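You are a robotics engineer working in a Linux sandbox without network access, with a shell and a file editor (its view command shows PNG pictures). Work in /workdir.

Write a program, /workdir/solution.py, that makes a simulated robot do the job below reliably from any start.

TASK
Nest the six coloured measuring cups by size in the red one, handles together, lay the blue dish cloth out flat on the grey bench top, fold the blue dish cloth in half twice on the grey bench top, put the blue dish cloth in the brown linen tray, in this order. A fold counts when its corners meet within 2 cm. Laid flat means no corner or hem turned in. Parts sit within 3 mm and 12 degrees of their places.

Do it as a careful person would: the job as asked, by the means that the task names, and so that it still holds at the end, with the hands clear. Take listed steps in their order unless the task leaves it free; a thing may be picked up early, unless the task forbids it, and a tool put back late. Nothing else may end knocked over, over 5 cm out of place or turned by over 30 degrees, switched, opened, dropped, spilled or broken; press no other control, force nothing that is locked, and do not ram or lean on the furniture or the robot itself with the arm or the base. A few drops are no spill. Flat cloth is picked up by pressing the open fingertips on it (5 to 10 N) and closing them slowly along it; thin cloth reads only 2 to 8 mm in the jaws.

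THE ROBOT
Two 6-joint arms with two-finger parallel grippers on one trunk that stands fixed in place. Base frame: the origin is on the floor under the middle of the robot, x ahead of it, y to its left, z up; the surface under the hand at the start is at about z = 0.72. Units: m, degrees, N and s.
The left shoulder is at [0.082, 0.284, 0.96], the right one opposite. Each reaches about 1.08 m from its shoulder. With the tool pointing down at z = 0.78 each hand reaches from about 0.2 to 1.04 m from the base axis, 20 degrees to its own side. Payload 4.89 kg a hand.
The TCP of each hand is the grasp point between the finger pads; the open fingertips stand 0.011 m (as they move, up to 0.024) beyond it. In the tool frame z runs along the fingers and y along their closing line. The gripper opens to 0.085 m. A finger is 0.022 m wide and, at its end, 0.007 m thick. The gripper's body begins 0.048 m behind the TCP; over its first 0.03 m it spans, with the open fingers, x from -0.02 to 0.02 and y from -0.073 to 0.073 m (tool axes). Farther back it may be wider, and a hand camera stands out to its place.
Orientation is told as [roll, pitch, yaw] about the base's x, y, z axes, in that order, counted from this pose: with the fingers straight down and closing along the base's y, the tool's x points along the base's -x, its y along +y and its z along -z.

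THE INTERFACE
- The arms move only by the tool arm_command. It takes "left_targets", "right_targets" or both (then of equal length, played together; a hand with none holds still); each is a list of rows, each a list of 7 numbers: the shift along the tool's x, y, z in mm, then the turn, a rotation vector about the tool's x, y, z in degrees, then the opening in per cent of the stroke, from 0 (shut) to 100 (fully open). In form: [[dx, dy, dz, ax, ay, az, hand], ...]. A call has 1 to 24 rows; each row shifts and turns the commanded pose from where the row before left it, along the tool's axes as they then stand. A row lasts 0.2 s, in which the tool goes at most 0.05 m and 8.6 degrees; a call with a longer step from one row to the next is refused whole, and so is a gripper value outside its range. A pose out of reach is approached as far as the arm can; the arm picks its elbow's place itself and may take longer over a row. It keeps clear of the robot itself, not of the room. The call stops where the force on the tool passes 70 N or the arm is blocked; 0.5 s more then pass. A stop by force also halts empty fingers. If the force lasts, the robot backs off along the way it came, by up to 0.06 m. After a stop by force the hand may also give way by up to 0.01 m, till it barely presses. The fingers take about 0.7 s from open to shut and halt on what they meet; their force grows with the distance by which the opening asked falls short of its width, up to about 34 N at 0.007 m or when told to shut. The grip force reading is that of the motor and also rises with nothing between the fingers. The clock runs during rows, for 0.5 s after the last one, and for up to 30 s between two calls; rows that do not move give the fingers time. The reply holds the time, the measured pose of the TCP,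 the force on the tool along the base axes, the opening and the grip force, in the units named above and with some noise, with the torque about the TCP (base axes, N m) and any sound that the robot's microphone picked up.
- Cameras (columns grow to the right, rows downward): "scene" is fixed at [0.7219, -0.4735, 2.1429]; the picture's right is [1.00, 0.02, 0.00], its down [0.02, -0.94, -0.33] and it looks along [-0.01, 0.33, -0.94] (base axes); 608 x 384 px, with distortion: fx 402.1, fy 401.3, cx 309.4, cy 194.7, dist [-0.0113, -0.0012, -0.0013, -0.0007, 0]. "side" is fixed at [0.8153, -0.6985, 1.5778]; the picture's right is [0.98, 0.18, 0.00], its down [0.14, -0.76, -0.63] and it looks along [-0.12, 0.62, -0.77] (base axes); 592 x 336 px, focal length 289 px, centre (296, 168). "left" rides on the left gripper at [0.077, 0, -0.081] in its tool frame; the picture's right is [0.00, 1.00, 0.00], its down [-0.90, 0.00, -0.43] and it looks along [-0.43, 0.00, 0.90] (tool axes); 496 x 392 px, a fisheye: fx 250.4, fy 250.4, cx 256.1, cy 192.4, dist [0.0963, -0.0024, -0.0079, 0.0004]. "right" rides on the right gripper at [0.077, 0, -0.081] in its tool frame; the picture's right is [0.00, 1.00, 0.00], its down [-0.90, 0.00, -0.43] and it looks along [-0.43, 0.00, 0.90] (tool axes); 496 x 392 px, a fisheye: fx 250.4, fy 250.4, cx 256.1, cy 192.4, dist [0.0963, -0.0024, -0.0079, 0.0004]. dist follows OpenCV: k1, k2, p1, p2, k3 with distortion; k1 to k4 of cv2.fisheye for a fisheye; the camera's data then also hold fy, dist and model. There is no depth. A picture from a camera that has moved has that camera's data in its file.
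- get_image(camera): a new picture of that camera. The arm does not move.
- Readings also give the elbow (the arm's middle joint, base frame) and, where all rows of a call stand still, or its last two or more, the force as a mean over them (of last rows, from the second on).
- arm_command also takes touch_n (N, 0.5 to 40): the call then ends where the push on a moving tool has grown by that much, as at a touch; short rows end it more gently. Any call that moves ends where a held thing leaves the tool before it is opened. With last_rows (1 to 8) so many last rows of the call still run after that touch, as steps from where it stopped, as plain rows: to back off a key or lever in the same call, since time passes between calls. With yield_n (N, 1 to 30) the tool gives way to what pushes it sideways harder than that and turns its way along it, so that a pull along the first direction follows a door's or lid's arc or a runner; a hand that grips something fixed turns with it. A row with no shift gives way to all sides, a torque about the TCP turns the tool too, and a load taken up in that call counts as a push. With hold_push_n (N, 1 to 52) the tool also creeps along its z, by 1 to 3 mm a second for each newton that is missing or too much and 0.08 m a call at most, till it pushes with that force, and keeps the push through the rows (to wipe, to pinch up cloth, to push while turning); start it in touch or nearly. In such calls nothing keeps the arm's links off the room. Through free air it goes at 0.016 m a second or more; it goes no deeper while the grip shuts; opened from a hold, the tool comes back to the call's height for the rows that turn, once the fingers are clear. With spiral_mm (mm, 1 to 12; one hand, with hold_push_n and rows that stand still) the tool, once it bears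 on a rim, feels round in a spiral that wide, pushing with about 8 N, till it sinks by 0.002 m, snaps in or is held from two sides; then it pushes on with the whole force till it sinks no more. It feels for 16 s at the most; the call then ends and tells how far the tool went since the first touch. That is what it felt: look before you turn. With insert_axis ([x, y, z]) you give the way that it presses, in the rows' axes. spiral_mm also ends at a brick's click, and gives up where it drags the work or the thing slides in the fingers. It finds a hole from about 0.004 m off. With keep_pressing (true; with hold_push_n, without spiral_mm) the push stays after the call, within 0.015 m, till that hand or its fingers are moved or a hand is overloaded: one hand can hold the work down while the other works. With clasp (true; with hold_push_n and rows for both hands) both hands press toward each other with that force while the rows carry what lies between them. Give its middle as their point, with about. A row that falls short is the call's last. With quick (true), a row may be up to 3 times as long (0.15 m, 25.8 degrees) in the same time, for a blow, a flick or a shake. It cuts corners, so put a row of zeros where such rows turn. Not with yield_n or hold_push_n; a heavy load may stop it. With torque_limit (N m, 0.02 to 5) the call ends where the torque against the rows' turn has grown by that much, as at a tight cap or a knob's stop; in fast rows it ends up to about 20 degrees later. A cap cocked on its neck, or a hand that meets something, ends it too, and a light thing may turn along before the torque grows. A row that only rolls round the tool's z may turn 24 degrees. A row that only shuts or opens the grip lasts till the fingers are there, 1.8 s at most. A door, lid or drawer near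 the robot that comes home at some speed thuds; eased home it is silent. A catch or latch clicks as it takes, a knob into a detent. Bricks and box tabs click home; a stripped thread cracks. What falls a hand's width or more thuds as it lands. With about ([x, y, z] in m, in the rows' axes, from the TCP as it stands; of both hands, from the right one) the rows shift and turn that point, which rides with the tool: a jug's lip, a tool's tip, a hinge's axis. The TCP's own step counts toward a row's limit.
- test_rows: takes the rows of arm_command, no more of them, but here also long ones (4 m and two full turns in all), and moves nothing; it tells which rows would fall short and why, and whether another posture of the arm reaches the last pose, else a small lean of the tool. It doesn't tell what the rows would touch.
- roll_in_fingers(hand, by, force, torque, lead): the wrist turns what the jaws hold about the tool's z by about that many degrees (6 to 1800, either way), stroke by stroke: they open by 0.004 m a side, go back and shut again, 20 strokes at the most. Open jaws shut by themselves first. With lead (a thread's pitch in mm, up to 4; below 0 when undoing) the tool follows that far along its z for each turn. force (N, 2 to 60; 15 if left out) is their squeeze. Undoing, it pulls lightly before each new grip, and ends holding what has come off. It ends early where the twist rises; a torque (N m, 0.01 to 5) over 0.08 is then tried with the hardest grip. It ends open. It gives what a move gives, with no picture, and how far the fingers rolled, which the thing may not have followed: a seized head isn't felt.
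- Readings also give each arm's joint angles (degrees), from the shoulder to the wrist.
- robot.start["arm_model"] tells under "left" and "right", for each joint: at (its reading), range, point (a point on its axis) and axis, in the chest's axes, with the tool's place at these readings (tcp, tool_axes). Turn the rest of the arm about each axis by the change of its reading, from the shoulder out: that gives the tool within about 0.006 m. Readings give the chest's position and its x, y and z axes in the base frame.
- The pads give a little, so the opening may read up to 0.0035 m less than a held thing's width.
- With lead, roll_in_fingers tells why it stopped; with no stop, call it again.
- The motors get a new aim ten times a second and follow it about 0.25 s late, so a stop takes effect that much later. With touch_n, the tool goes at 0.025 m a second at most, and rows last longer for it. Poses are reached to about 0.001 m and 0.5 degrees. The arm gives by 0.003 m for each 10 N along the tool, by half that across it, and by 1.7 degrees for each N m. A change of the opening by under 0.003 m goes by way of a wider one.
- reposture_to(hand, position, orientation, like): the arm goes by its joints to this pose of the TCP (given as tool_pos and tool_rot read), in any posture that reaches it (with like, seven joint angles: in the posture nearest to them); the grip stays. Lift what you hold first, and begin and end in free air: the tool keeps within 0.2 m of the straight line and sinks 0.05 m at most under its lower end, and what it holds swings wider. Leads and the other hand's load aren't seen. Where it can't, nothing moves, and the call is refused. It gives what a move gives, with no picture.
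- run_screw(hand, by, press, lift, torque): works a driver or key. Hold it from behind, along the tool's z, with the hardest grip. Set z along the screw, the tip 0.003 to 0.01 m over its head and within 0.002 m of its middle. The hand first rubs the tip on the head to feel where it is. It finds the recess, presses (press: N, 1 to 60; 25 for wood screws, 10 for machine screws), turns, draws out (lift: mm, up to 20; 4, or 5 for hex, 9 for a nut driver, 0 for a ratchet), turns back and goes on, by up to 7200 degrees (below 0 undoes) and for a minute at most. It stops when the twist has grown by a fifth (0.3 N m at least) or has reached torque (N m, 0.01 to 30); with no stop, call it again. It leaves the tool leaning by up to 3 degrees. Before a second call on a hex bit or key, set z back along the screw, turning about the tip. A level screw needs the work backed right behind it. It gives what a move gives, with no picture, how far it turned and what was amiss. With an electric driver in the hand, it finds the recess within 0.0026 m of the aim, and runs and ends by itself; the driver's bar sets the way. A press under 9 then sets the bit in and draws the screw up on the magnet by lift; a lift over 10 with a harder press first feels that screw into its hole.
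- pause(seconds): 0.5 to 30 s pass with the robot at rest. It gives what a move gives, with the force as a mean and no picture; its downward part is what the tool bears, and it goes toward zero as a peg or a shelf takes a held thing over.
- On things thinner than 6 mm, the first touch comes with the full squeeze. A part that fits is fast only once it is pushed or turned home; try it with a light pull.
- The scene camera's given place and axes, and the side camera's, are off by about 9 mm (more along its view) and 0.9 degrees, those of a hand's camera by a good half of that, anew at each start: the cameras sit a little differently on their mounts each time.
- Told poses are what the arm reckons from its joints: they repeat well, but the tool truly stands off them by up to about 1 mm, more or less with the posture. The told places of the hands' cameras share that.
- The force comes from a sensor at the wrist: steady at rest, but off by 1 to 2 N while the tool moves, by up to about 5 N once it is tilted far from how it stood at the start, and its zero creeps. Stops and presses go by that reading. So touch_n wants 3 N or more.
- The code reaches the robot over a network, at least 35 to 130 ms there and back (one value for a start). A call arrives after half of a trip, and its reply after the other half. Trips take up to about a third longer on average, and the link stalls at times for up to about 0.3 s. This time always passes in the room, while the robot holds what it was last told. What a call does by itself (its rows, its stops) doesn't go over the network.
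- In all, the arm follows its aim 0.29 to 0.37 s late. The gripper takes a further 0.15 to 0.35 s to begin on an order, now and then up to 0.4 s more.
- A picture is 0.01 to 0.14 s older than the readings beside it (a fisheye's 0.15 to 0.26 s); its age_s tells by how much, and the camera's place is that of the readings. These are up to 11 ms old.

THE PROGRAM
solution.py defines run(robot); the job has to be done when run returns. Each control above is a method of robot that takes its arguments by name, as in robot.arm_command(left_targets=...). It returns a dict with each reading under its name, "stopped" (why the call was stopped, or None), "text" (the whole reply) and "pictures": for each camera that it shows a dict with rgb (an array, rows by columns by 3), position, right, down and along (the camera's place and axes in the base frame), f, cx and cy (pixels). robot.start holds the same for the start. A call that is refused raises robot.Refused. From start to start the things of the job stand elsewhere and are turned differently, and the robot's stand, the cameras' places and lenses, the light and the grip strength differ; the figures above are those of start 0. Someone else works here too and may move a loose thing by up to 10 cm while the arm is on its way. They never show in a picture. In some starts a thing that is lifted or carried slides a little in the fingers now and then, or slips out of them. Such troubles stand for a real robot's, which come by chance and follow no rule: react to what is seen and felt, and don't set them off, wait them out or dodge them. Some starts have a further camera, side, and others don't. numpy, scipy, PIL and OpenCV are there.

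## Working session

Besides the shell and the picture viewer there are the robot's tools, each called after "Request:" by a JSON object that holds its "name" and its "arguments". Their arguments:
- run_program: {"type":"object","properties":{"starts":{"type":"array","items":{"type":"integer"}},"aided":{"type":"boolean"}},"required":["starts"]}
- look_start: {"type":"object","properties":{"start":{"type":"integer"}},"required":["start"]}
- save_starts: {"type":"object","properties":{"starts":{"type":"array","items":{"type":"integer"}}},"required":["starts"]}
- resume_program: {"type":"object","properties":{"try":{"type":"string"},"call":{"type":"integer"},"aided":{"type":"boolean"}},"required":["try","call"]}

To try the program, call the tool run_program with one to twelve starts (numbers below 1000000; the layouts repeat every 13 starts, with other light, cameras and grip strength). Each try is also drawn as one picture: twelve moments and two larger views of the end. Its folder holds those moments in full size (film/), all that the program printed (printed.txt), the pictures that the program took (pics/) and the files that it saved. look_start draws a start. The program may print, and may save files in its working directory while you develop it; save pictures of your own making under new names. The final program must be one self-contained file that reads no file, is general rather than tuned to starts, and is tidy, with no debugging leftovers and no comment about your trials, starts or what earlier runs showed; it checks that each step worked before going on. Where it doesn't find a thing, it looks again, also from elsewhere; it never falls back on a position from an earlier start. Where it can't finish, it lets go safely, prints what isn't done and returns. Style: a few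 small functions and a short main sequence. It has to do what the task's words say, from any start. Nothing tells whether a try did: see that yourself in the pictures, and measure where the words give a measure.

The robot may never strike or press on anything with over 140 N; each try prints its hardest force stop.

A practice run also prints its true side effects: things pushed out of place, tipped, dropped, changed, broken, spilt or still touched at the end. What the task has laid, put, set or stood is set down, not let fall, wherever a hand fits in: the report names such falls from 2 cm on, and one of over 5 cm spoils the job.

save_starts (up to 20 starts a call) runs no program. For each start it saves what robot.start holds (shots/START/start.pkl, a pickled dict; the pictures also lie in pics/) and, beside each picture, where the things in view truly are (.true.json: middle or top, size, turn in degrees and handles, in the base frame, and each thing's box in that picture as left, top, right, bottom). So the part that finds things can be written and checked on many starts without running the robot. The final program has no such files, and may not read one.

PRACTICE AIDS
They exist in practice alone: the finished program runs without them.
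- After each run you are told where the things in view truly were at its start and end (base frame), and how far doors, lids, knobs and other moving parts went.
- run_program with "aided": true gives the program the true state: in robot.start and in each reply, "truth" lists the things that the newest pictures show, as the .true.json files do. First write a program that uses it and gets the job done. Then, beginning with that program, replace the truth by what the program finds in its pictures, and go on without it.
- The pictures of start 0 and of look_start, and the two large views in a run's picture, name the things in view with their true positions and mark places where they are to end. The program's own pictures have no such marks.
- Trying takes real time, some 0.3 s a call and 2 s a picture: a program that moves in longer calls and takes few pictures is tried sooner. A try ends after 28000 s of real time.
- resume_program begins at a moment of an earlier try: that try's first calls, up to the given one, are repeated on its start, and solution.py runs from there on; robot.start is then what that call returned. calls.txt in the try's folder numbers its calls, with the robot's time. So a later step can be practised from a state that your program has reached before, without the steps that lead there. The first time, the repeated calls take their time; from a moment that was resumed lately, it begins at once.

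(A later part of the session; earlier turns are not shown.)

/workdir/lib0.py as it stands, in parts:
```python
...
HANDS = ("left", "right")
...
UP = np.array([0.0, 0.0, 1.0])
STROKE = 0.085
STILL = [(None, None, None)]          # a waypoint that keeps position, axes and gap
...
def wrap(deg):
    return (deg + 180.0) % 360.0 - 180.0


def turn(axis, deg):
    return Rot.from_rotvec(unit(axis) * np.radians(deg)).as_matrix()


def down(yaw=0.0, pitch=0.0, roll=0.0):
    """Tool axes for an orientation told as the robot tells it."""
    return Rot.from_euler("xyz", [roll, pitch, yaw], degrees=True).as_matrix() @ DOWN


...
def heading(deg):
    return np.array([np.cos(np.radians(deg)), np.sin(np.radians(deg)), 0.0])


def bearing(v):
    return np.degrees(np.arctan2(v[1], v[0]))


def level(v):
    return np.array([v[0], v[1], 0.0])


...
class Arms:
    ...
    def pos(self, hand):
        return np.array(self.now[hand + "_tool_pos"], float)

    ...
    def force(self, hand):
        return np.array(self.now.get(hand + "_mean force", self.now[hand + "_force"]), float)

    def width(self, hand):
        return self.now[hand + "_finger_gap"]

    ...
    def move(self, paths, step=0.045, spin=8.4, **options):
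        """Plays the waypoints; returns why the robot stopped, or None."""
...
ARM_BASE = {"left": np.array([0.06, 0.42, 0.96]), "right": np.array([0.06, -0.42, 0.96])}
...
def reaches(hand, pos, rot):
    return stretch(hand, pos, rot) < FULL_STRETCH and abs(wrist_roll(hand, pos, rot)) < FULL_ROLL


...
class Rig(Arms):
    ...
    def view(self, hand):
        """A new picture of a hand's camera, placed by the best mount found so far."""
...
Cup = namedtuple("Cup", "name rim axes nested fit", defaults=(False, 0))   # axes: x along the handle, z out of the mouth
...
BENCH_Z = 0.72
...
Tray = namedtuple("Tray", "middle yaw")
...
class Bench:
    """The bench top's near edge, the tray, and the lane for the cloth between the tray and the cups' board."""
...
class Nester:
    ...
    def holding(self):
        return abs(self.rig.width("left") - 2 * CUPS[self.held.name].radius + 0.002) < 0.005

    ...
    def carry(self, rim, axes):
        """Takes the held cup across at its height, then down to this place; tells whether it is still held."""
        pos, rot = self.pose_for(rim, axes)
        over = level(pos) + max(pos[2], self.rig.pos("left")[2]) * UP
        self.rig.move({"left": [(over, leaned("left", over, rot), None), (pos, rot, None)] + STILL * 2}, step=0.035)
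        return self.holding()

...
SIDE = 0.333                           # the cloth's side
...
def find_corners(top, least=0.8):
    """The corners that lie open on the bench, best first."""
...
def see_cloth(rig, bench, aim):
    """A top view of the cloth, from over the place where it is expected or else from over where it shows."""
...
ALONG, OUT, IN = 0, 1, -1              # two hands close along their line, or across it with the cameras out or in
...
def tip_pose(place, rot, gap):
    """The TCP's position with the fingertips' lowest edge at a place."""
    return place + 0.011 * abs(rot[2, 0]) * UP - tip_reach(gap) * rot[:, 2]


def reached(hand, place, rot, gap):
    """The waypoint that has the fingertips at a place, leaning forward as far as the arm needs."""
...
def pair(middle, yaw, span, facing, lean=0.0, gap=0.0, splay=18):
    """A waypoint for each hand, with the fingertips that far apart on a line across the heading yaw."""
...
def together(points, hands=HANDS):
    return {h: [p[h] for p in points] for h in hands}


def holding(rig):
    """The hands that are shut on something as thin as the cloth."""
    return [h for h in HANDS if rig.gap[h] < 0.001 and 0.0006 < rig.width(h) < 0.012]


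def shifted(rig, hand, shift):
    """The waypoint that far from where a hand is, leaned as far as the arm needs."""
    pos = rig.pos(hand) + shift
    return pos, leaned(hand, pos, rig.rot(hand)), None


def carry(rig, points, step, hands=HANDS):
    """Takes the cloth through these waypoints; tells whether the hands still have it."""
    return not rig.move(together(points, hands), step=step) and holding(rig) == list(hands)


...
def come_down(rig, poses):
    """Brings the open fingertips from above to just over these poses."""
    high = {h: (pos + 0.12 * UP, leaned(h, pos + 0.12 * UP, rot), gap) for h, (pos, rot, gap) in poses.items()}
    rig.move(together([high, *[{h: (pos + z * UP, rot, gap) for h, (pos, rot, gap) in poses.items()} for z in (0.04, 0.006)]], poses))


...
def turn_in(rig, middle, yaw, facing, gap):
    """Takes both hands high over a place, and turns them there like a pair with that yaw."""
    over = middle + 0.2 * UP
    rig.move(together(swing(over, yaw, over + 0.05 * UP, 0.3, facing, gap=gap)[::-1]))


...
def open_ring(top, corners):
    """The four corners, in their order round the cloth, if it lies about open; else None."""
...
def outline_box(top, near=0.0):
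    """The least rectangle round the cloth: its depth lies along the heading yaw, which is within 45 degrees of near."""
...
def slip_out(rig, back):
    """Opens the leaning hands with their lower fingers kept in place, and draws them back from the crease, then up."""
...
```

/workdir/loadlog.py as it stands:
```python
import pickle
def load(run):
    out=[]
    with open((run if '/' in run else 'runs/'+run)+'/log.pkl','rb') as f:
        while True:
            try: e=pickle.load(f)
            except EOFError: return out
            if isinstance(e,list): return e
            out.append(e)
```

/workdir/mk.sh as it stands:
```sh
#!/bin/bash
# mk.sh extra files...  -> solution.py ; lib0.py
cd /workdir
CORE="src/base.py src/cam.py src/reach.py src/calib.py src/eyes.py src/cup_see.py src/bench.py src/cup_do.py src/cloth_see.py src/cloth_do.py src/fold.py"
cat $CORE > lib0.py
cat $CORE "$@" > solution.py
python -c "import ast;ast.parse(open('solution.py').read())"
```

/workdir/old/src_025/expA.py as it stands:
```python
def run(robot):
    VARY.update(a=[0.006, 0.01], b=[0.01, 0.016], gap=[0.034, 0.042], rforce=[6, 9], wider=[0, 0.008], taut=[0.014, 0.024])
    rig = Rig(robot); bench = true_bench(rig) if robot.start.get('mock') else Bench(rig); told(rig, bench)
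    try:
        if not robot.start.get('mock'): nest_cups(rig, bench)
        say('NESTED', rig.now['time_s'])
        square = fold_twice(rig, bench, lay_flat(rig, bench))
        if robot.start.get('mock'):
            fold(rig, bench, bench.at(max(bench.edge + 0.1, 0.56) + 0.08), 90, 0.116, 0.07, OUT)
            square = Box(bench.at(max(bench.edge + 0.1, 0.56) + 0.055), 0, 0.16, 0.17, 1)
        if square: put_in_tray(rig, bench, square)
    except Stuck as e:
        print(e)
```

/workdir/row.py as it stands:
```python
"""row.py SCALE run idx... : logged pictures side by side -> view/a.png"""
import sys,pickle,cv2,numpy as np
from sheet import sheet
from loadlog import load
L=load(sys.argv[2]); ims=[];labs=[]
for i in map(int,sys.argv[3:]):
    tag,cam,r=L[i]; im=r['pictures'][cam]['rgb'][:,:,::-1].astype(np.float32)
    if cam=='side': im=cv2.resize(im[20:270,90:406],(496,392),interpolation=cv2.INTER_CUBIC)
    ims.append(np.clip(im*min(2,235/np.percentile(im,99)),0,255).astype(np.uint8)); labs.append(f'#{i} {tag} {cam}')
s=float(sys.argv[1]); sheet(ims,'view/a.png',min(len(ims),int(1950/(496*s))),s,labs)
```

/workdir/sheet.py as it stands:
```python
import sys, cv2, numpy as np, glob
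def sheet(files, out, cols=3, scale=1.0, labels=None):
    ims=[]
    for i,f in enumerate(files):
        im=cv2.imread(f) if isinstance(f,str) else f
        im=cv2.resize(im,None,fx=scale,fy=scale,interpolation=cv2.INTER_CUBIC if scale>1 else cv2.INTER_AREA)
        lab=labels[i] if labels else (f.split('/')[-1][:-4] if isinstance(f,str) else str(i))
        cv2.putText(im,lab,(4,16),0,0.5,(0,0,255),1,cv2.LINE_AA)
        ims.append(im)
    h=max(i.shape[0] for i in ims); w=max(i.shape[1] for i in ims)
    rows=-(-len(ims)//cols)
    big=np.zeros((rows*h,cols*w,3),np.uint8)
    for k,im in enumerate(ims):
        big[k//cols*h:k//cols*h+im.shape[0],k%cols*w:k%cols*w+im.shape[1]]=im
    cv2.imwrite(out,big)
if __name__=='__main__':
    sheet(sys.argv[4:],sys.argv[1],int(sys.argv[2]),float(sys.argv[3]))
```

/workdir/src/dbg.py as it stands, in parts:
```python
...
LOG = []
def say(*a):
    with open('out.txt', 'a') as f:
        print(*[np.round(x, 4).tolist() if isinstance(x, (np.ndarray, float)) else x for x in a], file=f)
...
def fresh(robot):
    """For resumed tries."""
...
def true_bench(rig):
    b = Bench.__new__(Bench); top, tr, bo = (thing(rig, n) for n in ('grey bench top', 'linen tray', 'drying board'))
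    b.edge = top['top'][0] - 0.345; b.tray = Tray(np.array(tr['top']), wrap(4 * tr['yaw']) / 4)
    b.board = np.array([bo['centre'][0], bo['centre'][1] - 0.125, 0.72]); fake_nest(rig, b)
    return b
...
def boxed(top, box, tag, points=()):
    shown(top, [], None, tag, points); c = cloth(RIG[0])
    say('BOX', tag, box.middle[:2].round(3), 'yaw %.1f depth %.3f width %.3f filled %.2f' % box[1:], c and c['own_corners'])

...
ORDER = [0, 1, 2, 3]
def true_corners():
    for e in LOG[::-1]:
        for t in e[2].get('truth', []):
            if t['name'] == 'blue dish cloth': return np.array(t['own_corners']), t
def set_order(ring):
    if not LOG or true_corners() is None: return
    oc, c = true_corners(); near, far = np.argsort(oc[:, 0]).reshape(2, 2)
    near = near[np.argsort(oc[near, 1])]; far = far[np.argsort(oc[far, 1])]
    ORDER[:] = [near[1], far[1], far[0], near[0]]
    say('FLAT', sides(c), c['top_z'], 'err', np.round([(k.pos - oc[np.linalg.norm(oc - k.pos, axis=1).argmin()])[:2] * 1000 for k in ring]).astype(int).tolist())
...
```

View /workdir/view/a.png

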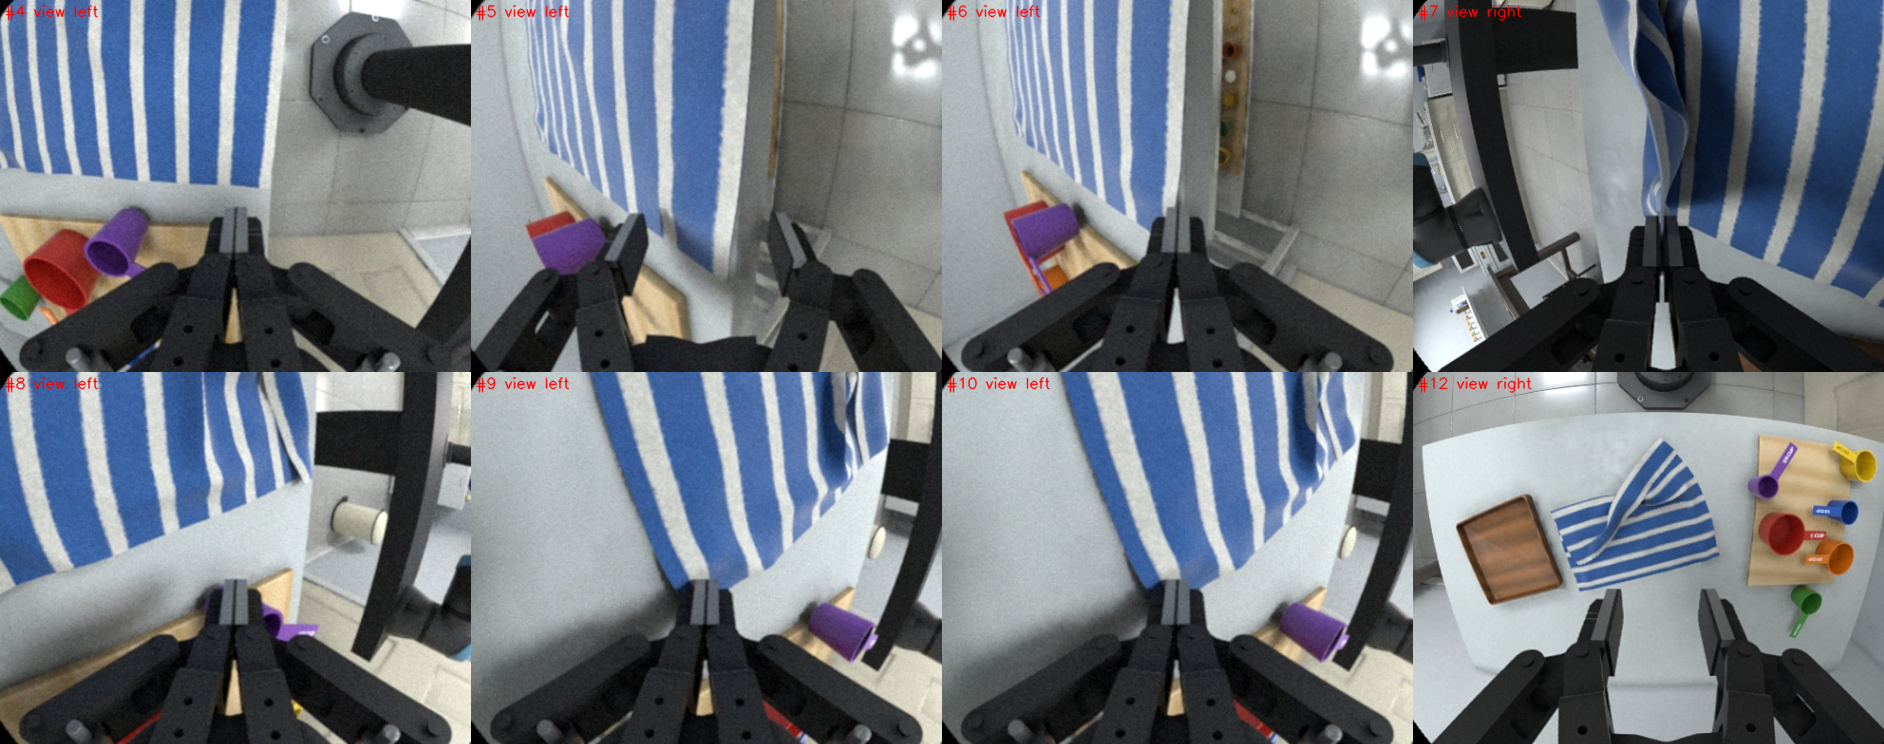

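```bash
cd /workdir && python - <<'E'
import json,glob
ys=[]
for f in sorted(glob.glob('shots/*/pics/*scene.true.json'))[:20]:
    t=json.load(open(f)); t=t if isinstance(t,list) else t.get('things',t)
    b=[x for x in t if x['name']=='grey bench top'][0]; print(f.split('/')[1],b.get('top'),b.get('size'),b.get('yaw'))
E
cat > src/expH.py <<'E'
def tru(rig, tag, cam='left'):
    rig.view(cam); oc, c = true_corners()
    say('#%d' % (len(LOG) - 1), '%-7s' % tag, ' '.join('%4d %4d %3d |' % tuple(v) for v in ((oc[ORDER] - [EDGE[0], 0, 0.72]) * 1000).round()), [round(rig.width(h) * 1000, 1) for h in HANDS], c['top_z'], rig.now['time_s'])
    return oc[ORDER]
EDGE = [0]
def jaws(lip, yaw, span, facing, lean, gap):
    """A pair of waypoints with the lower fingertips on a line through lip."""
    return pair(lip + gap / 2 * (np.sign(lean) * np.cos(np.radians(lean)) * heading(yaw) + abs(np.sin(np.radians(lean))) * UP), yaw, span, facing, lean, gap)
def bite(rig, x0, y, span, facing):
    at = lambda x, z, gap: jaws(np.array([x0 + x, y, BENCH_Z + z]), 0, span, facing, 40, gap)
    rig.move(together([at(-0.025, 0.12, 0.065), at(-0.045, 0.0, 0.065), at(-0.03, -0.026, 0.065)]))
    rig.move(together([at(-0.003, -0.026, 0.065), at(-0.003, -0.026, 0.065)]), step=0.01); tru(rig, 'under')
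    rig.move(together([at(0, 0.003, 0.055)] + [at(0, 0.003, g) for g in (0.045, 0.035, 0.025, 0.015, 0.005, 0, 0, 0)]), step=0.008); tru(rig, 'bitten')
def over(rig, bench, y, span, facing, tab, bottom):
    xc = max(bench.edge + 0.02, 0.5)
    at = lambda x, z, lean: pair(np.array([x, y, BENCH_Z + z]), 0, span, facing, lean)
    carry(rig, [at(xc - 0.01, 0.06, 30), at(xc + 0.02, 0.16, 0)], 0.02); tru(rig, 'up')
    carry(rig, [at(xc + 0.1, 0.155, -20)], 0.02); oc = tru(rig, 'over')
    for back, z, lean in ((0.1, 0.125, -30), (0.05, 0.085, -40), (0.015, 0.045, -40), (0, 0.012, -40)):
        a, b = bottom(oc); yaw = bearing(a - b) - 90
        end = level((a + b) / 2 - tab * heading(yaw)) + BENCH_Z * UP
        carry(rig, [pair(end - back * heading(yaw) + z * UP, yaw, span, facing, lean)] * 2, 0.012)
        oc = tru(rig, 'lay%d' % (z * 1000))
    if holding(rig): slip_out(rig, 0.04 * heading(yaw) + 0.01 * UP)
    tru(rig, 'free')
def run(robot):
    rig = fresh(robot); bench = true_bench(rig); e = EDGE[0] = bench.edge; OVER = 0.027
    top = see_cloth(rig, bench, bench.at(0.66)); ring = open_ring(top, find_corners(top)); set_order(ring)
    oc = tru(rig, 'flat', 'right')
    for _ in range(3):
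        left, right = oc[0], oc[3]
        if max(abs(left[0] - e + OVER), abs(right[0] - e + OVER)) < 0.004: break
        yaw = bearing(left - right) - 90; middle = level(left + right) / 2 + 0.06 * heading(yaw) + BENCH_Z * UP
        turn_in(rig, middle, yaw, IN, 0.0); come_down(rig, pair(middle, yaw, 0.28, IN))
        rig.move(together([{h: STILL[0] for h in HANDS}] * 7 + [pair(bench.at(e - OVER + 0.06, 0.006), 0, 0.283, IN)] * 3), step=0.01, hold_push_n=7)
        say(rig.force('left'), rig.force('right'), rig.pos('left'), rig.pos('right'))
        rig.move({h: [shifted(rig, h, 0.1 * UP)] for h in HANDS}); oc = tru(rig, 'slid')
    y = (oc[0, 1] + oc[3, 1]) / 2
    bite(rig, (oc[0, 0] + oc[3, 0]) / 2 + 0.02, y, 0.293, IN)
    over(rig, bench, y, 0.293, IN, 0.019, lambda oc: (oc[1], oc[2]))
    top = see_cloth(rig, bench, bench.at(0.6)); strip = outline_box(top); boxed(top, strip, 'fold1'); oc = tru(rig, 'fold1', 'right')
    come_down(rig, {'right': reached('right', strip.middle + 0.005 * UP, down(strip.yaw), STROKE)})
    rig.move({'right': STILL * 7 + [reached('right', p + 0.005 * UP, down(yaw), STROKE) for p, yaw in ((bench.at(strip.middle[0]), strip.yaw), (bench.at(e + 0.19), -90), (bench.at(e + SIDE / 2 - OVER), -90))] + STILL}, step=0.012, spin=5, hold_push_n=7)
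    rig.move({'right': [shifted(rig, 'right', 0.1 * UP)]})
    top = see_cloth(rig, bench, bench.at(e + 0.14)); strip = outline_box(top); boxed(top, strip, 'turned'); oc = tru(rig, 'turned', 'right')
    turn_in(rig, bench.at(e + 0.05), 0, OUT, 0.065)
    bite(rig, min(np.sort(oc[:, 0])[1] + 0.02, e - 0.004), strip.middle[1], 0.118, OUT)
    def bottom(oc):
        far = oc[:2].mean(0); m = np.array([far[0], strip.middle[1], 0.72])
        return m + [0, 0.08, 0], m - [0, 0.08, 0]
    over(rig, bench, strip.middle[1], 0.118, OUT, 0.019, bottom)
    top = see_cloth(rig, bench, bench.at(0.6)); boxed(top, outline_box(top), 'fold2'); tru(rig, 'fold2', 'right')
E
./mk.sh src/dbg.py src/expH.py
```

```text
0 [0.889, -0.04, 0.72] [1.21, 0.69] -90.0
1 [0.789, -0.04, 0.72] [1.21, 0.69] -90.0
10 [0.889, -0.04, 0.72] [1.21, 0.69] -90.0
11 [0.889, -0.04, 0.72] [1.21, 0.69] -90.0
12 [0.789, -0.04, 0.72] [1.21, 0.69] -90.0
13 [0.889, -0.04, 0.72] [1.21, 0.69] -90.0
14 [0.789, -0.04, 0.72] [1.21, 0.69] -90.0
15 [0.789, 0.06, 0.72] [1.21, 0.69] -90.0
16 [0.839, 0.01, 0.72] [1.21, 0.69] -90.0
17 [0.889, -0.04, 0.72] [1.21, 0.69] -90.0
18 [0.889, -0.04, 0.72] [1.21, 0.69] -90.0
19 [0.739, 0.01, 0.72] [1.21, 0.69] -90.0
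2 [0.789, 0.06, 0.72] [1.21, 0.69] -90.0
3 [0.839, 0.01, 0.72] [1.21, 0.69] -90.0
4 [0.889, -0.04, 0.72] [1.21, 0.69] -90.0
5 [0.889, -0.04, 0.72] [1.21, 0.69] -90.0
6 [0.739, 0.01, 0.72] [1.21, 0.69] -90.0
7 [0.739, 0.01, 0.72] [1.21, 0.69] -90.0
8 [0.789, -0.04, 0.72] [1.21, 0.69] -90.0
9 [0.789, -0.04, 0.72] [1.21, 0.69] -90.0
```

Request:
{"name": "resume_program", "arguments": {"try": "008_start8", "call": 42, "aided": true}}

```text
start 8: the program ran to its end; ended at 220 s after 64 calls; force stops 0; side effects: none; picture: runs/038_start8/film.png
truly, at the start (base frame, m): orange nesting cup middle [0.727, 0.342, 0.76], turned -90.0 degrees; yellow nesting cup middle [0.509, 0.376, 0.76], turned -108.0 degrees; green nesting cup middle [0.874, 0.315, 0.748], turned -17.0 degrees; blue nesting cup middle [0.623, 0.336, 0.76], turned -90.0 degrees; purple nesting cup middle [0.552, 0.186, 0.76], turned 148.0 degrees; blue dish cloth middle [0.712, -0.09, 0.744], its own corners [[0.659, -0.12, 0.721], [0.708, -0.211, 0.721], [0.734, -0.145, 0.721], [0.715, 0.06, 0.721]], 23% lying open; grey bench top top [0.789, -0.04, 0.72], turned -90.0 degrees; linen tray top [0.728, -0.39, 0.725], turned -75.0 degrees; drying board middle [0.644, 0.295, 0.726], turned -90.0 degrees; red nesting cup middle [0.675, 0.245, 0.76], turned 90.0 degrees; brown linen tray middle [0.728, -0.39, 0.735], turned -75.0 degrees
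truly, at the end (base frame, m): orange nesting cup middle [0.727, 0.342, 0.76], turned -90.0 degrees; yellow nesting cup middle [0.509, 0.376, 0.76], turned -108.0 degrees; green nesting cup middle [0.874, 0.315, 0.748], turned -17.0 degrees; blue nesting cup middle [0.623, 0.336, 0.76], turned -90.0 degrees; purple nesting cup middle [0.552, 0.186, 0.76], turned 148.0 degrees; blue dish cloth middle [0.654, -0.037, 0.724], its own corners [[0.735, -0.125, 0.724], [0.738, -0.123, 0.724], [0.727, -0.112, 0.722], [0.727, -0.108, 0.721]], 28% lying open; grey bench top top [0.789, -0.04, 0.72], turned -90.0 degrees; linen tray top [0.728, -0.39, 0.725], turned -75.0 degrees; drying board middle [0.644, 0.295, 0.726], turned -90.0 degrees; red nesting cup middle [0.675, 0.245, 0.76], turned 90.0 degrees
```

```bash
cd /workdir && cat runs/038_start8/out.txt; python row.py 0.65 runs/038_start8 5 6 7 9 11 13 15 17 19 20 22 24 25 26 27 28 29 30
```

```text
FLAT [328, 327, 333, 330] 0.733 err [[-5, -5], [1, 3], [4, -2], [-1, -2]]
#3 flat      69  102   1 |  399   98   6 |  404 -230   1 |   77 -231  10 | [84.8, 84.8] 0.733 129.0
[1.6, -0.24, 7.18] [1.67, -0.46, 6.95] [0.478, 0.1009, 0.7452] [0.478, -0.1818, 0.7455]
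#4 slid     -24  125  -7 |  306  116   6 |  304 -216   1 |  -29 -207  -1 | [0.0, 0.0] 0.73 140.9
#5 under    -24  125  -5 |  306  116   6 |  304 -216   1 |  -24 -208  -4 | [64.8, 65.2] 0.73 145.3
#6 bitten   -23  119  26 |  299  119   6 |  302 -214   1 |  -21 -203  24 | [2.0, 2.0] 0.746 148.7
#7 up        77  119 182 |  297  118   6 |  298 -211   1 |   77 -203 181 | [1.6, 2.0] 0.902 151.6
#8 over     165  119 179 |  297  118   6 |  298 -211   1 |  164 -202 176 | [1.6, 1.6] 0.899 153.6
#9 lay125   191  114 147 |  296  118   6 |  298 -211   1 |  191 -209 145 | [1.6, 1.6] 0.867 155.5
#10 lay85    244  113 106 |  296  118   6 |  298 -211   1 |  244 -208 104 | [1.6, 1.6] 0.826 157.8
#11 lay45    279  114  64 |  296  118   6 |  299 -211   1 |  279 -208  62 | [1.6, 1.6] 0.784 159.9
#12 lay12    294  113  32 |  298  117   9 |  305 -215   1 |  296 -208  30 | [1.6, 1.6] 0.752 161.9
#13 free     303  118   4 |  299  118   2 |  305 -215   1 |  304 -211   3 | [39.6, 39.6] 0.731 166.6
SEE 0 #14 fold1 t 170.4 area 0.444 [] ('open', 0.52, [4, 5, 329, 329, 333, 333], 0.731) None
BOX fold1 [0.664, -0.047] yaw 0.8 depth 0.150 width 0.339 filled 0.96 [[0.749, -0.215, 0.721], [0.748, -0.211, 0.723], [0.747, 0.118, 0.724], [0.743, 0.118, 0.722]]
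#15 fold1    303  118   4 |  299  118   2 |  305 -215   1 |  304 -211   3 | [39.6, 39.6] 0.731 170.4
SEE 1 #16 turned t 186.6 area 0.441 [] ('open', 0.52, [5, 5, 329, 329, 331, 331], 0.728) None
BOX turned [0.588, -0.037] yaw 0.8 depth 0.336 width 0.150 filled 0.97 [[0.423, -0.125, 0.711], [0.425, -0.122, 0.715], [0.754, -0.123, 0.722], [0.754, -0.118, 0.721]]
#17 turned   310 -123   2 |  310 -118   1 |  -21 -125  -9 |  -19 -122  -5 | [39.6, 85.3] 0.728 186.6
#18 under    310 -123   2 |  310 -118   1 |  -18 -125  -9 |  -17 -122  -6 | [64.8, 65.2] 0.731 195.0
#19 bitten   303 -111   2 |  303 -107   1 |  -19 -122  25 |  -19 -120  27 | [3.2, 2.4] 0.75 198.3
#20 up       284 -112   2 |  284 -108   1 |   76 -123 185 |   77 -120 186 | [3.2, 2.4] 0.91 201.2
#21 over     284 -112   2 |  284 -108   1 |  164 -123 181 |  165 -120 181 | [3.2, 2.4] 0.905 203.2
#22 lay125   284 -112   2 |  284 -108   1 |  177 -123 148 |  179 -120 149 | [3.2, 2.4] 0.872 204.9
#23 lay85    284 -112   2 |  284 -108   1 |  231 -123 106 |  232 -120 106 | [3.2, 2.4] 0.829 207.2
#24 lay45    284 -112   2 |  284 -108   1 |  265 -123  66 |  266 -120  66 | [3.2, 2.4] 0.789 209.3
#25 lay12    283 -112   3 |  283 -108   1 |  281 -123  34 |  282 -120  34 | [3.2, 2.4] 0.757 211.3
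#26 free     283 -112   2 |  283 -108   1 |  291 -125   4 |  294 -123   4 | [40.0, 40.4] 0.742 216.2
SEE 2 #27 fold2 t 220.0 area 0.253 [] ('open', 0.28, [4, 4, 15, 16, 19, 19], 0.742) None
BOX fold2 [0.657, -0.034] yaw -3.3 depth 0.175 width 0.171 filled 0.94 [[0.735, -0.125, 0.724], [0.738, -0.123, 0.724], [0.727, -0.112, 0.722], [0.727, -0.108, 0.721]]
#28 fold2    283 -112   2 |  283 -108   1 |  291 -125   4 |  294 -123   4 | [40.0, 40.4] 0.742 220.0Traceback (most recent call last):
  File "/workdir/row.py", line 7, in <module>
    tag,cam,r=L[i]; im=r['pictures'][cam]['rgb'][:,:,::-1].astype(np.float32)
              ~^^^
IndexError: list index out of range
```

View /workdir/view/a.png

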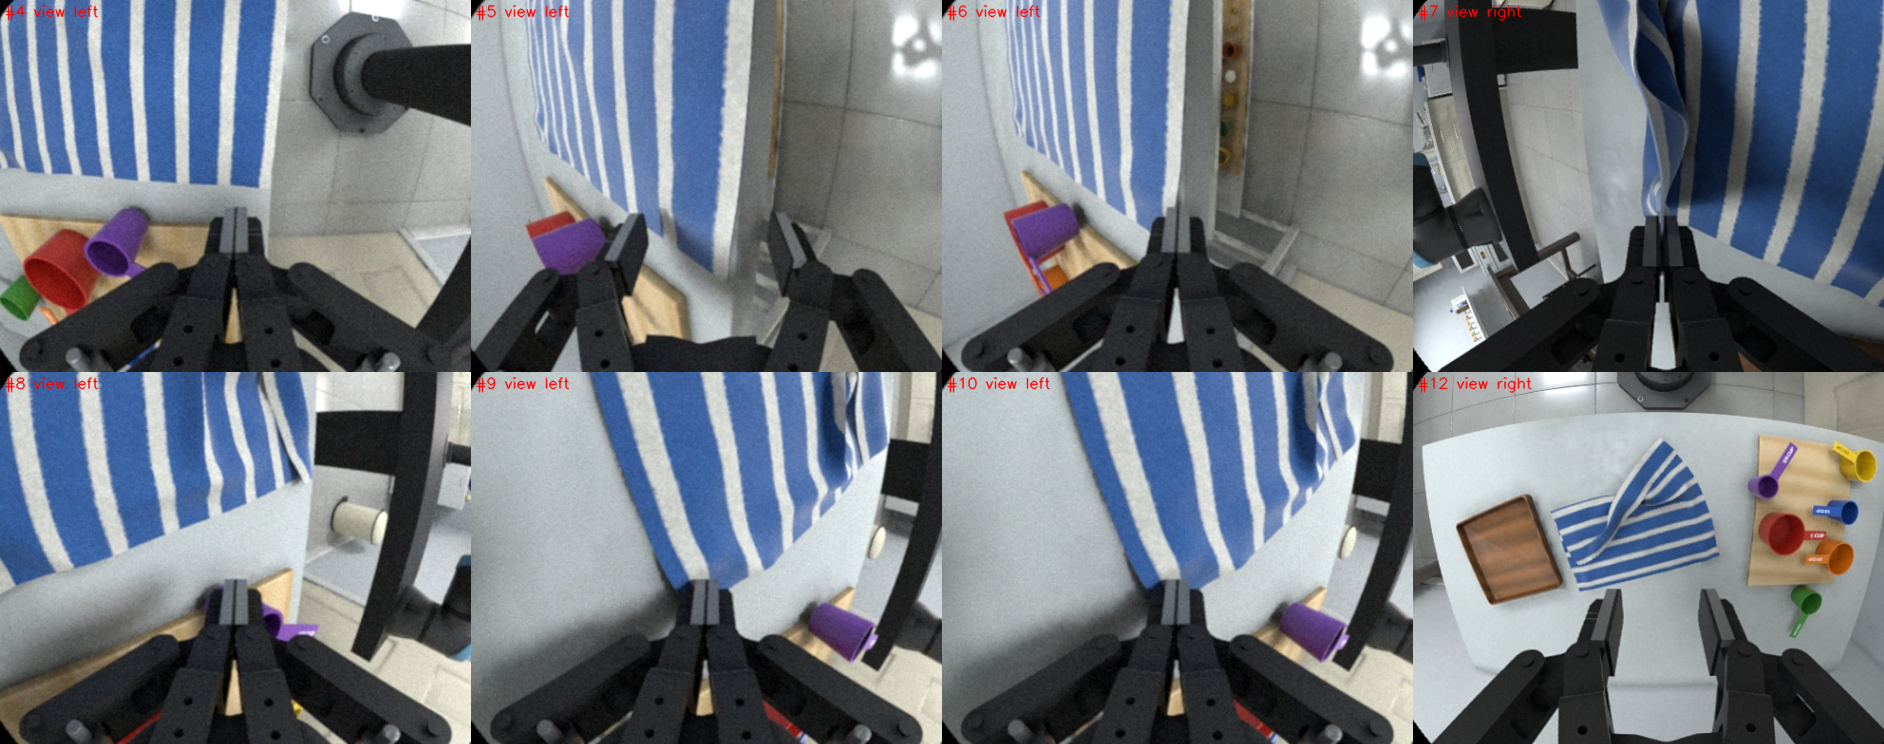

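```bash
cd /workdir; python row.py 0.78 runs/038_start8 4 6 7 8 9 11 12 14 16 19 20 21 23 25 27
```

```text
(no output)
```

View /workdir/view/a.png

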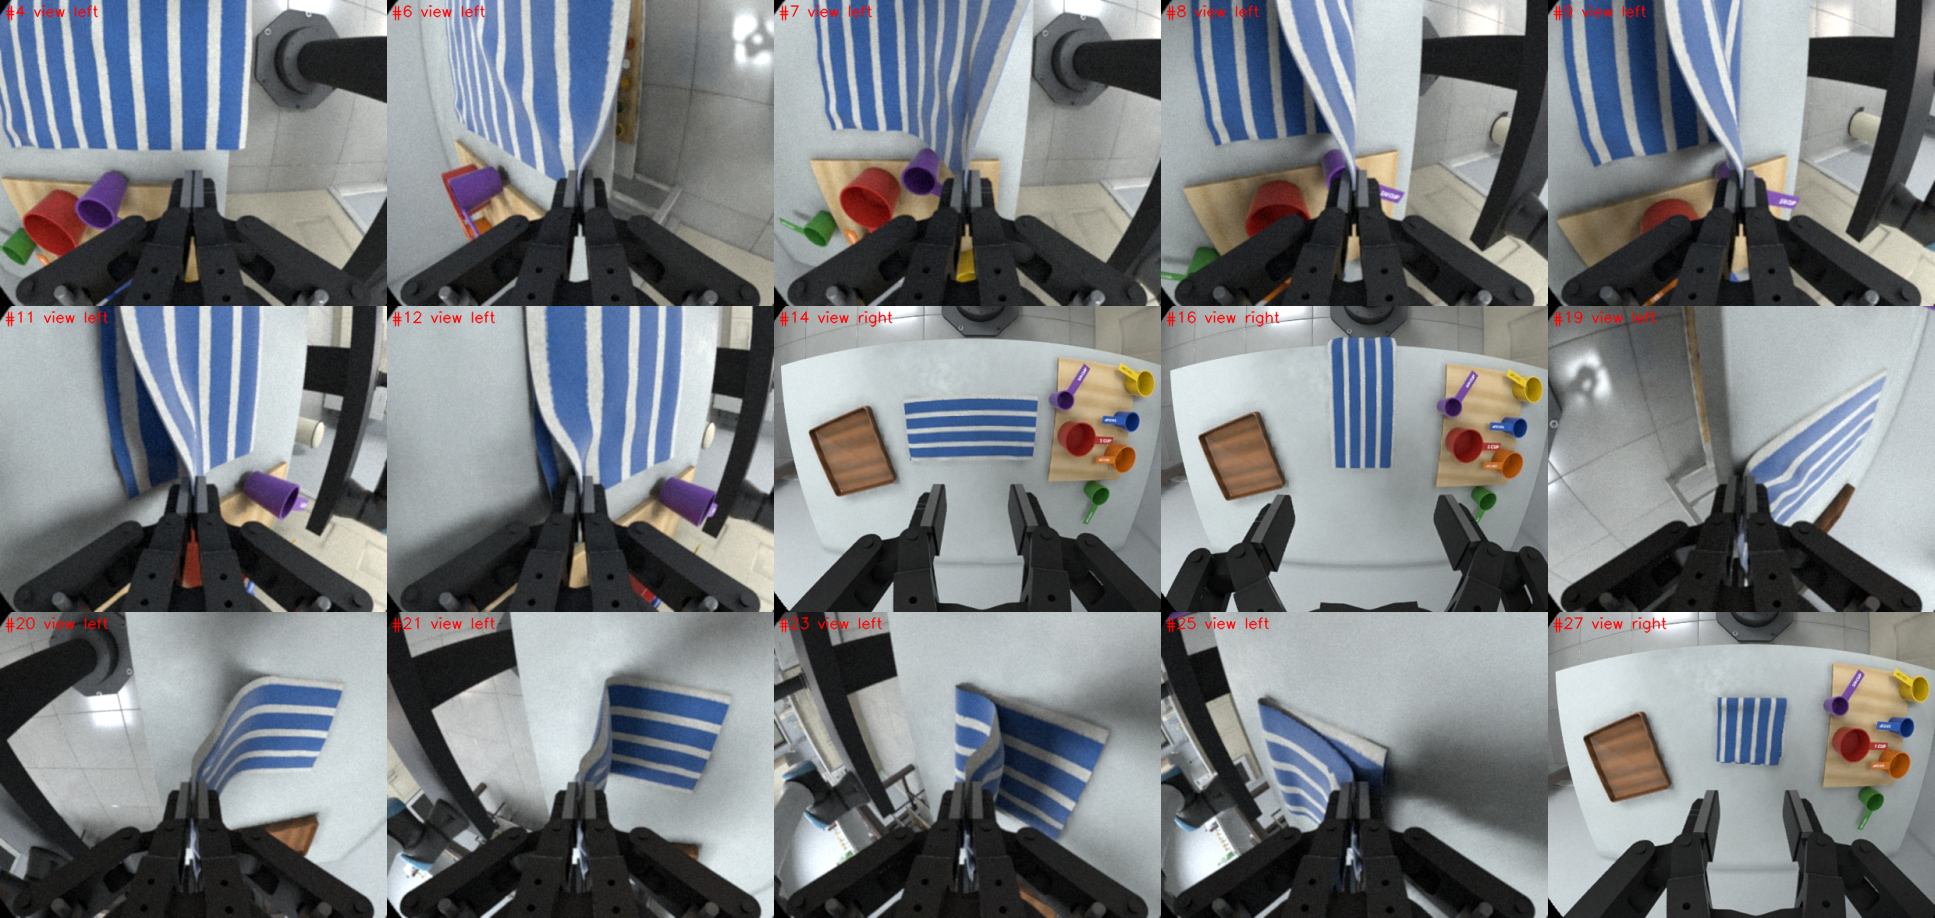

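```bash
cd /workdir && cat src/expA.py; for d in runs/036_start*; do if grep -q staged $d/out.txt; then echo $d; grep -hE "^PH .* (fold2|staged|taken|towed|tray)|INTRAY|VAR|^P " $d/out.txt | cut -c1-130; fi; done
```

```text
TRAYS = [(0.818, -0.374), (0.718, -0.419), (0.749, -0.273), (0.717, -0.298), (0.884, -0.346), (0.832, -0.434), (0.591, -0.346),
         (0.712, -0.358), (0.728, -0.39), (0.648, -0.357), (0.796, -0.427), (0.87, -0.423), (0.727, -0.394)]
_see = see_cloth
def see_cloth(rig, bench, aim):
    if rig.now['time_s'] > LIMIT[0]: raise Stuck('time')
    return _see(rig, bench, aim)
LIMIT = [720]
def run(robot):
    mock = robot.start.get('mock')
    rig = Rig(robot); bench = true_bench(rig) if mock else Bench(rig); told(rig, bench)
    n = int(np.linalg.norm(np.array(TRAYS) - bench.tray.middle[:2], axis=1).argmin())
    try:
        if not mock: nest_cups(rig, bench)
        say('NESTED', rig.now['time_s'])
        for cycle in range(2):
            P.update(gap1=(0.066, 0.052)[(n // 4 + cycle) % 3 == 2], gap2=(0.083, 0.07)[(n + n // 4 + cycle) % 2])
            P.update([dict(lead=2, bite=0.04, tilt=7), dict(lead=2, bite=0.028, tilt=14), dict(lead=1, bite=0.035, tilt=5), dict(lead=2, bite=0.028, tilt=5)][(n + cycle) % 4])
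            ring = lay_flat(rig, bench)
            LIMIT[0] += 200
            say('VARIANT', {k: P[k] for k in ('gap1', 'gap2', 'lead', 'bite', 'tilt')})
            square = fold_twice(rig, bench, ring)
            if mock:
                fold(rig, bench, bench.at(max(bench.edge + 0.19, 0.66) - 0.07), 90, 0.116, P['gap2'], OUT, 12, '2')
                square = Box(bench.at(max(bench.edge + 0.19, 0.66) - 0.07), 0, 0.16, 0.17, 1)
                top = see_cloth(rig, bench, bench.at(0.7)); ring = open_ring(top, find_corners(top))
                sweep(rig, bench, ring[0]); smooth(rig, bench, 0.31, ring[0], ring[1]); fetch(rig, bench, top, [])
            if square: put_in_tray(rig, bench, square)
            LIMIT[0] -= 200
            if mock or rig.now['time_s'] > 500: break
    except Stuck as e:
        print(e)
runs/036_start170
VARIANT {'gap1': 0.066, 'gap2': 0.07, 'lead': 2, 'bite': 0.028, 'tilt': 14}
PH #45 fold2   -34  -46   1 |   25   77  13 |   29   22   1 |  -20  -52   1 | 137 [40.3, 40.0] 0.747 424.6
VARIANT {'gap1': 0.066, 'gap2': 0.083, 'lead': 1, 'bite': 0.035, 'tilt': 5}
PH #67 fold2   -10   -8   1 |   23   21   2 |   -3   -5   5 |   -8   -7   4 | 44 [39.5, 40.3] 0.749 655.0
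PH #69 staged  -11   -8   1 |   23   20   2 |   -3   -5   5 |   -9   -7   5 | 44 [39.5, 85.1] 0.749 673.4
PH #70 taken   -10   -9   1 |   24   19   3 |   -4   -4   4 |   -9   -5   4 | 45 [39.5, 3.1] 0.801 681.6
PH #71 towed   -13  -26  11 |   20   18   7 |   -3    4   9 |   -4    3  11 | 55 [39.5, 3.1] 0.763 688.9
PH #72 tray    -13  -26  11 |   20   18   7 |   -3    4   9 |   -4    3  10 | 55 [43.7, 44.0] 0.759 697.6
INTRAY [-0.0119, 0.0033, -0.004] 5.9705
runs/036_start171
VARIANT {'gap1': 0.066, 'gap2': 0.083, 'lead': 1, 'bite': 0.035, 'tilt': 5}
PH #47 fold2   -10  -10   1 |    1   -2   2 |   15   15   1 |   -6   -3   6 | 35 [40.0, 40.0] 0.744 478.7
PH #49 staged  -10  -10   1 |    1   -3   2 |   15   15   1 |   -6   -3   6 | 36 [40.0, 85.1] 0.742 497.4
PH #50 taken   -10  -15   1 |    2   -8   2 |   16   18   1 |   -7    5   9 | 42 [40.0, 2.6] 0.793 505.7
PH #51 towed   -41  -37   1 |  -31  -37   6 |   49   38  18 |   23   35  19 | 118 [40.0, 2.6] 0.758 513.0
PH #52 tray    -40  -36   1 |  -31  -37   7 |   49   38  17 |   23   36  19 | 117 [44.2, 44.5] 0.758 522.1
INTRAY [-0.0362, -0.0083, -0.004] -34.3354
runs/036_start173
VARIANT {'gap1': 0.066, 'gap2': 0.07, 'lead': 2, 'bite': 0.04, 'tilt': 7}
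PH #40 fold2   -18  -20   1 |    6    7  12 |   25   38   1 |  -13  -24   2 | 73 [40.2, 40.6] 0.745 327.4
PH #42 staged  -18  -18   1 |    6    5  13 |   27   35   1 |  -15  -23   2 | 72 [40.2, 84.6] 0.741 353.4
PH #43 taken   -13  -13   1 |    7    4  14 |   32   32   1 |  -25  -23   1 | 80 [40.2, 3.1] 0.805 362.3
PH #44 towed     0   -8   6 |    2   -2  16 |   25   32   6 |  -27  -22   6 | 75 [40.2, 3.1] 0.759 369.6
PH #45 tray     -1   -8   6 |    2   -2  17 |   25   32   6 |  -26  -22   6 | 74 [44.1, 44.5] 0.764 378.6
INTRAY [-0.0114, 0.0092, -0.004] -9.5254
runs/036_start175
VARIANT {'gap1': 0.066, 'gap2': 0.07, 'lead': 1, 'bite': 0.035, 'tilt': 5}
PH #71 fold2    -5   12   1 |    6  -12   1 |    0  -10   4 |    0    9   7 | 26 [40.0, 40.5] 0.75 697.5
PH #73 staged   -5   12   1 |    5  -11  -4 |    1   -9   2 |   -1    9   6 | 26 [40.0, 85.1] 0.75 717.4
PH #74 taken    -6   12   0 |    7  -10  -3 |    1   -8   2 |   -2    6   6 | 25 [40.0, 2.8] 0.816 725.7
PH #75 towed   -10  -15  12 |    4   -7  30 |    3    3  28 |    3   19  23 | 38 [40.0, 2.8] 0.774 732.9
PH #76 tray    -11  -15  12 |    4   -7  30 |    3    4  28 |    4   19  23 | 39 [43.9, 43.7] 0.762 742.0
INTRAY [-0.001, -0.0099, -0.004] 14.4967
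runs/036_start176
VARIANT {'gap1': 0.066, 'gap2': 0.083, 'lead': 2, 'bite': 0.028, 'tilt': 5}
PH #52 fold2   -12    0   1 |    6    4   1 |    5   -4   1 |    2    0   4 | 18 [39.6, 39.6] 0.748 451.8
PH #54 staged  -12   -1   1 |    5    4   2 |    4   -4   1 |    2    1   4 | 18 [39.6, 85.2] 0.747 475.3
PH #55 taken   -12    0   1 |    6    4   2 |    4   -4   1 |    2    0   4 | 18 [39.6, 2.1] 0.784 483.5
PH #56 towed    -6    1   6 |    8    8  15 |    8   -1  17 |  -10   -8  10 | 25 [39.6, 2.1] 0.753 491.0
PH #57 tray     -6    1   6 |    8    8  15 |    8   -1  17 |  -10   -8  10 | 25 [43.5, 44.1] 0.753 500.1
INTRAY [-0.0093, 0.0007, -0.004] 3.4166
runs/036_start177
VARIANT {'gap1': 0.052, 'gap2': 0.083, 'lead': 2, 'bite': 0.04, 'tilt': 7}
PH #55 fold2    -5    9   1 |    4   -1   3 |    3   -1   6 |   -1   -6   6 | 16 [40.1, 40.1] 0.749 510.9
PH #57 staged   -6    8   1 |    5   -1   3 |    3   -1   6 |   -2   -6   7 | 16 [40.1, 84.7] 0.748 530.7
PH #59 tray     -4    7   1 |    6   -1   3 |    3   -1   6 |   -5   -6   6 | 14 [43.9, 44.5] 0.747 547.8
INTRAY [-0.2547, -0.0008, -0.004] -1.3139
runs/036_start178
VARIANT {'gap1': 0.052, 'gap2': 0.07, 'lead': 2, 'bite': 0.028, 'tilt': 14}
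PH #66 fold2   -10   -7   1 |   -2   -4   1 |   10   22   1 |    3  -10   2 | 35 [40.0, 40.0] 0.756 570.9
PH #68 staged  -11   -8   1 |   -3   -4   1 |   10   22   1 |    3  -10   2 | 36 [40.0, 85.2] 0.755 591.5
PH #69 taken    -9   -6   2 |   -1   -4   2 |   12   22   1 |   -2  -12   3 | 37 [40.0, 6.0] 0.791 599.7
PH #70 towed     0   -5   8 |    2   -5  10 |    9   22  10 |  -11  -11   9 | 38 [40.0, 6.4] 0.766 607.3
PH #71 tray      0   -5   8 |    2   -4  10 |    8   22  10 |  -10  -12   9 | 39 [44.0, 44.4] 0.757 616.7
INTRAY [0.0029, 0.0046, -0.004] 8.2123
runs/036_start179
VARIANT {'gap1': 0.052, 'gap2': 0.083, 'lead': 1, 'bite': 0.035, 'tilt': 5}
PH #70 fold2   -20  -10   4 |    5   -2   1 |    8    9   3 |    7    5   5 | 34 [39.9, 40.3] 0.762 630.5
PH #72 staged  -19  -10   4 |    5   -3   1 |    8    9   3 |    7    5   5 | 33 [39.9, 84.8] 0.76 648.9
PH #73 taken   -22  -16   3 |    3   -9   1 |    8   11   4 |   10   15   4 | 44 [39.9, 2.6] 0.797 657.1
PH #74 towed   -55  -40   1 |  -30  -49   1 |   40   40  18 |   45   50  26 | 137 [39.9, 2.6] 0.758 664.4
PH #75 tray    -55  -40   1 |  -30  -49   1 |   40   40  17 |   44   48  22 | 134 [43.9, 43.6] 0.757 673.4
INTRAY [-0.0217, -0.014, -0.004] -23.4679
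runs/036_start180
VARIANT {'gap1': 0.052, 'gap2': 0.07, 'lead': 2, 'bite': 0.028, 'tilt': 5}
PH #43 fold2    -8    0   1 |    9   16   1 |   -3  -11   1 |    0   -5   7 | 30 [40.0, 40.0] 0.745 366.9
PH #45 staged   -7    1   1 |    9   16   1 |   -3  -11   1 |    0   -6   7 | 29 [40.0, 85.3] 0.743 396.0
PH #46 taken    -8    1   1 |   10   16   1 |   -3  -12   1 |    0   -5   7 | 30 [40.0, 3.9] 0.798 404.9
PH #47 towed    -1    3   6 |    8   18   7 |   -2  -12   6 |   -5  -10  10 | 31 [40.0, 3.9] 0.761 412.6
PH #48 tray     -1    3   6 |    7   18   7 |   -2  -12   6 |   -5   -9  10 | 31 [43.9, 43.9] 0.749 421.7
INTRAY [0.0063, -0.0069, -0.004] 2.6282
```

```bash
cd /workdir && cat > lay.py <<'E'
import json,glob
from lib0 import *
def layout(n):
    t=json.load(open(glob.glob('shots/%d/pics/*scene.true.json'%n)[0])); t=t if isinstance(t,list) else t.get('things',t)
    g=lambda name:[x for x in t if x['name']==name][0]
    b=Bench.__new__(Bench); b.edge=g('grey bench top')['top'][0]-0.345; tr=g('linen tray'); bo=g('drying board')
    b.tray=Tray(np.array(tr['top']),wrap(4*tr['yaw'])/4); b.board=np.array([bo['centre'][0],bo['centre'][1]-0.125,0.72])
    b.nest=[Cup('red', b.board + [0.03, 0.047, 0.088], turn(UP, 90))]
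    return b
if __name__=='__main__':
  for n in range(13):
    b=layout(n); way=b.tray.yaw-90; S=level(b.tray.middle-0.265*heading(way))+0.725*UP
    lean=next((a for a in range(0,70,2) for r in [turn(heading(way+90),-a)@down(way)] if reaches('left',tip_pose(S,r,STROKE),r)),None)
    print(n,'e %.3f lane %.3f board %.3f half %.3f'%(b.edge,b.lane,b.board[1],b.board[1]-b.lane),'tray',(b.tray.middle[:2]-[b.edge,b.lane]).round(3),'yaw %d'%b.tray.yaw,'S',S[:2].round(3),(S[:2]-[b.edge,b.lane]).round(3),'left lean',lean, 'dist %.2f'%np.hypot(*(S-ARM_BASE['left'])[:2]))
E
python lay.py
```

```text
0 e 0.544 lane -0.035 board 0.170 half 0.205 tray [ 0.274 -0.339] yaw 15 S [ 0.749 -0.118] [ 0.205 -0.083] left lean 0 dist 0.87
1 e 0.444 lane -0.070 board 0.170 half 0.239 tray [ 0.274 -0.35 ] yaw 0 S [ 0.718 -0.154] [ 0.274 -0.084] left lean 0 dist 0.87
2 e 0.444 lane 0.071 board 0.270 half 0.199 tray [ 0.305 -0.344] yaw 23 S [ 0.645 -0.029] [ 0.201 -0.1  ] left lean 0 dist 0.74
3 e 0.494 lane 0.021 board 0.220 half 0.199 tray [ 0.223 -0.319] yaw 5 S [ 0.694 -0.034] [ 0.2   -0.055] left lean 0 dist 0.78
4 e 0.544 lane -0.024 board 0.170 half 0.194 tray [ 0.34  -0.322] yaw -11 S [ 0.935 -0.086] [ 0.391 -0.062] left lean None dist 1.01
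5 e 0.544 lane -0.055 board 0.170 half 0.225 tray [ 0.288 -0.379] yaw -38 S [ 0.995 -0.225] [ 0.451 -0.17 ] left lean None dist 1.14
6 e 0.394 lane 0.010 board 0.220 half 0.210 tray [ 0.197 -0.356] yaw 25 S [ 0.479 -0.106] [ 0.085 -0.116] left lean 0 dist 0.67
7 e 0.394 lane -0.002 board 0.220 half 0.222 tray [ 0.318 -0.356] yaw -15 S [ 0.781 -0.102] [ 0.387 -0.1  ] left lean 0 dist 0.89
8 e 0.444 lane -0.043 board 0.170 half 0.213 tray [ 0.284 -0.347] yaw 15 S [ 0.659 -0.134] [ 0.215 -0.091] left lean 0 dist 0.82
9 e 0.444 lane -0.029 board 0.170 half 0.199 tray [ 0.204 -0.328] yaw 11 S [ 0.597 -0.097] [ 0.153 -0.068] left lean 0 dist 0.75
10 e 0.544 lane -0.058 board 0.170 half 0.228 tray [ 0.252 -0.369] yaw 20 S [ 0.705 -0.178] [ 0.161 -0.12 ] left lean 0 dist 0.88
11 e 0.544 lane -0.051 board 0.170 half 0.221 tray [ 0.326 -0.372] yaw -31 S [ 1.006 -0.196] [ 0.462 -0.145] left lean None dist 1.13
12 e 0.444 lane -0.036 board 0.170 half 0.206 tray [ 0.283 -0.358] yaw -34 S [ 0.875 -0.174] [ 0.431 -0.139] left lean None dist 1.01
```

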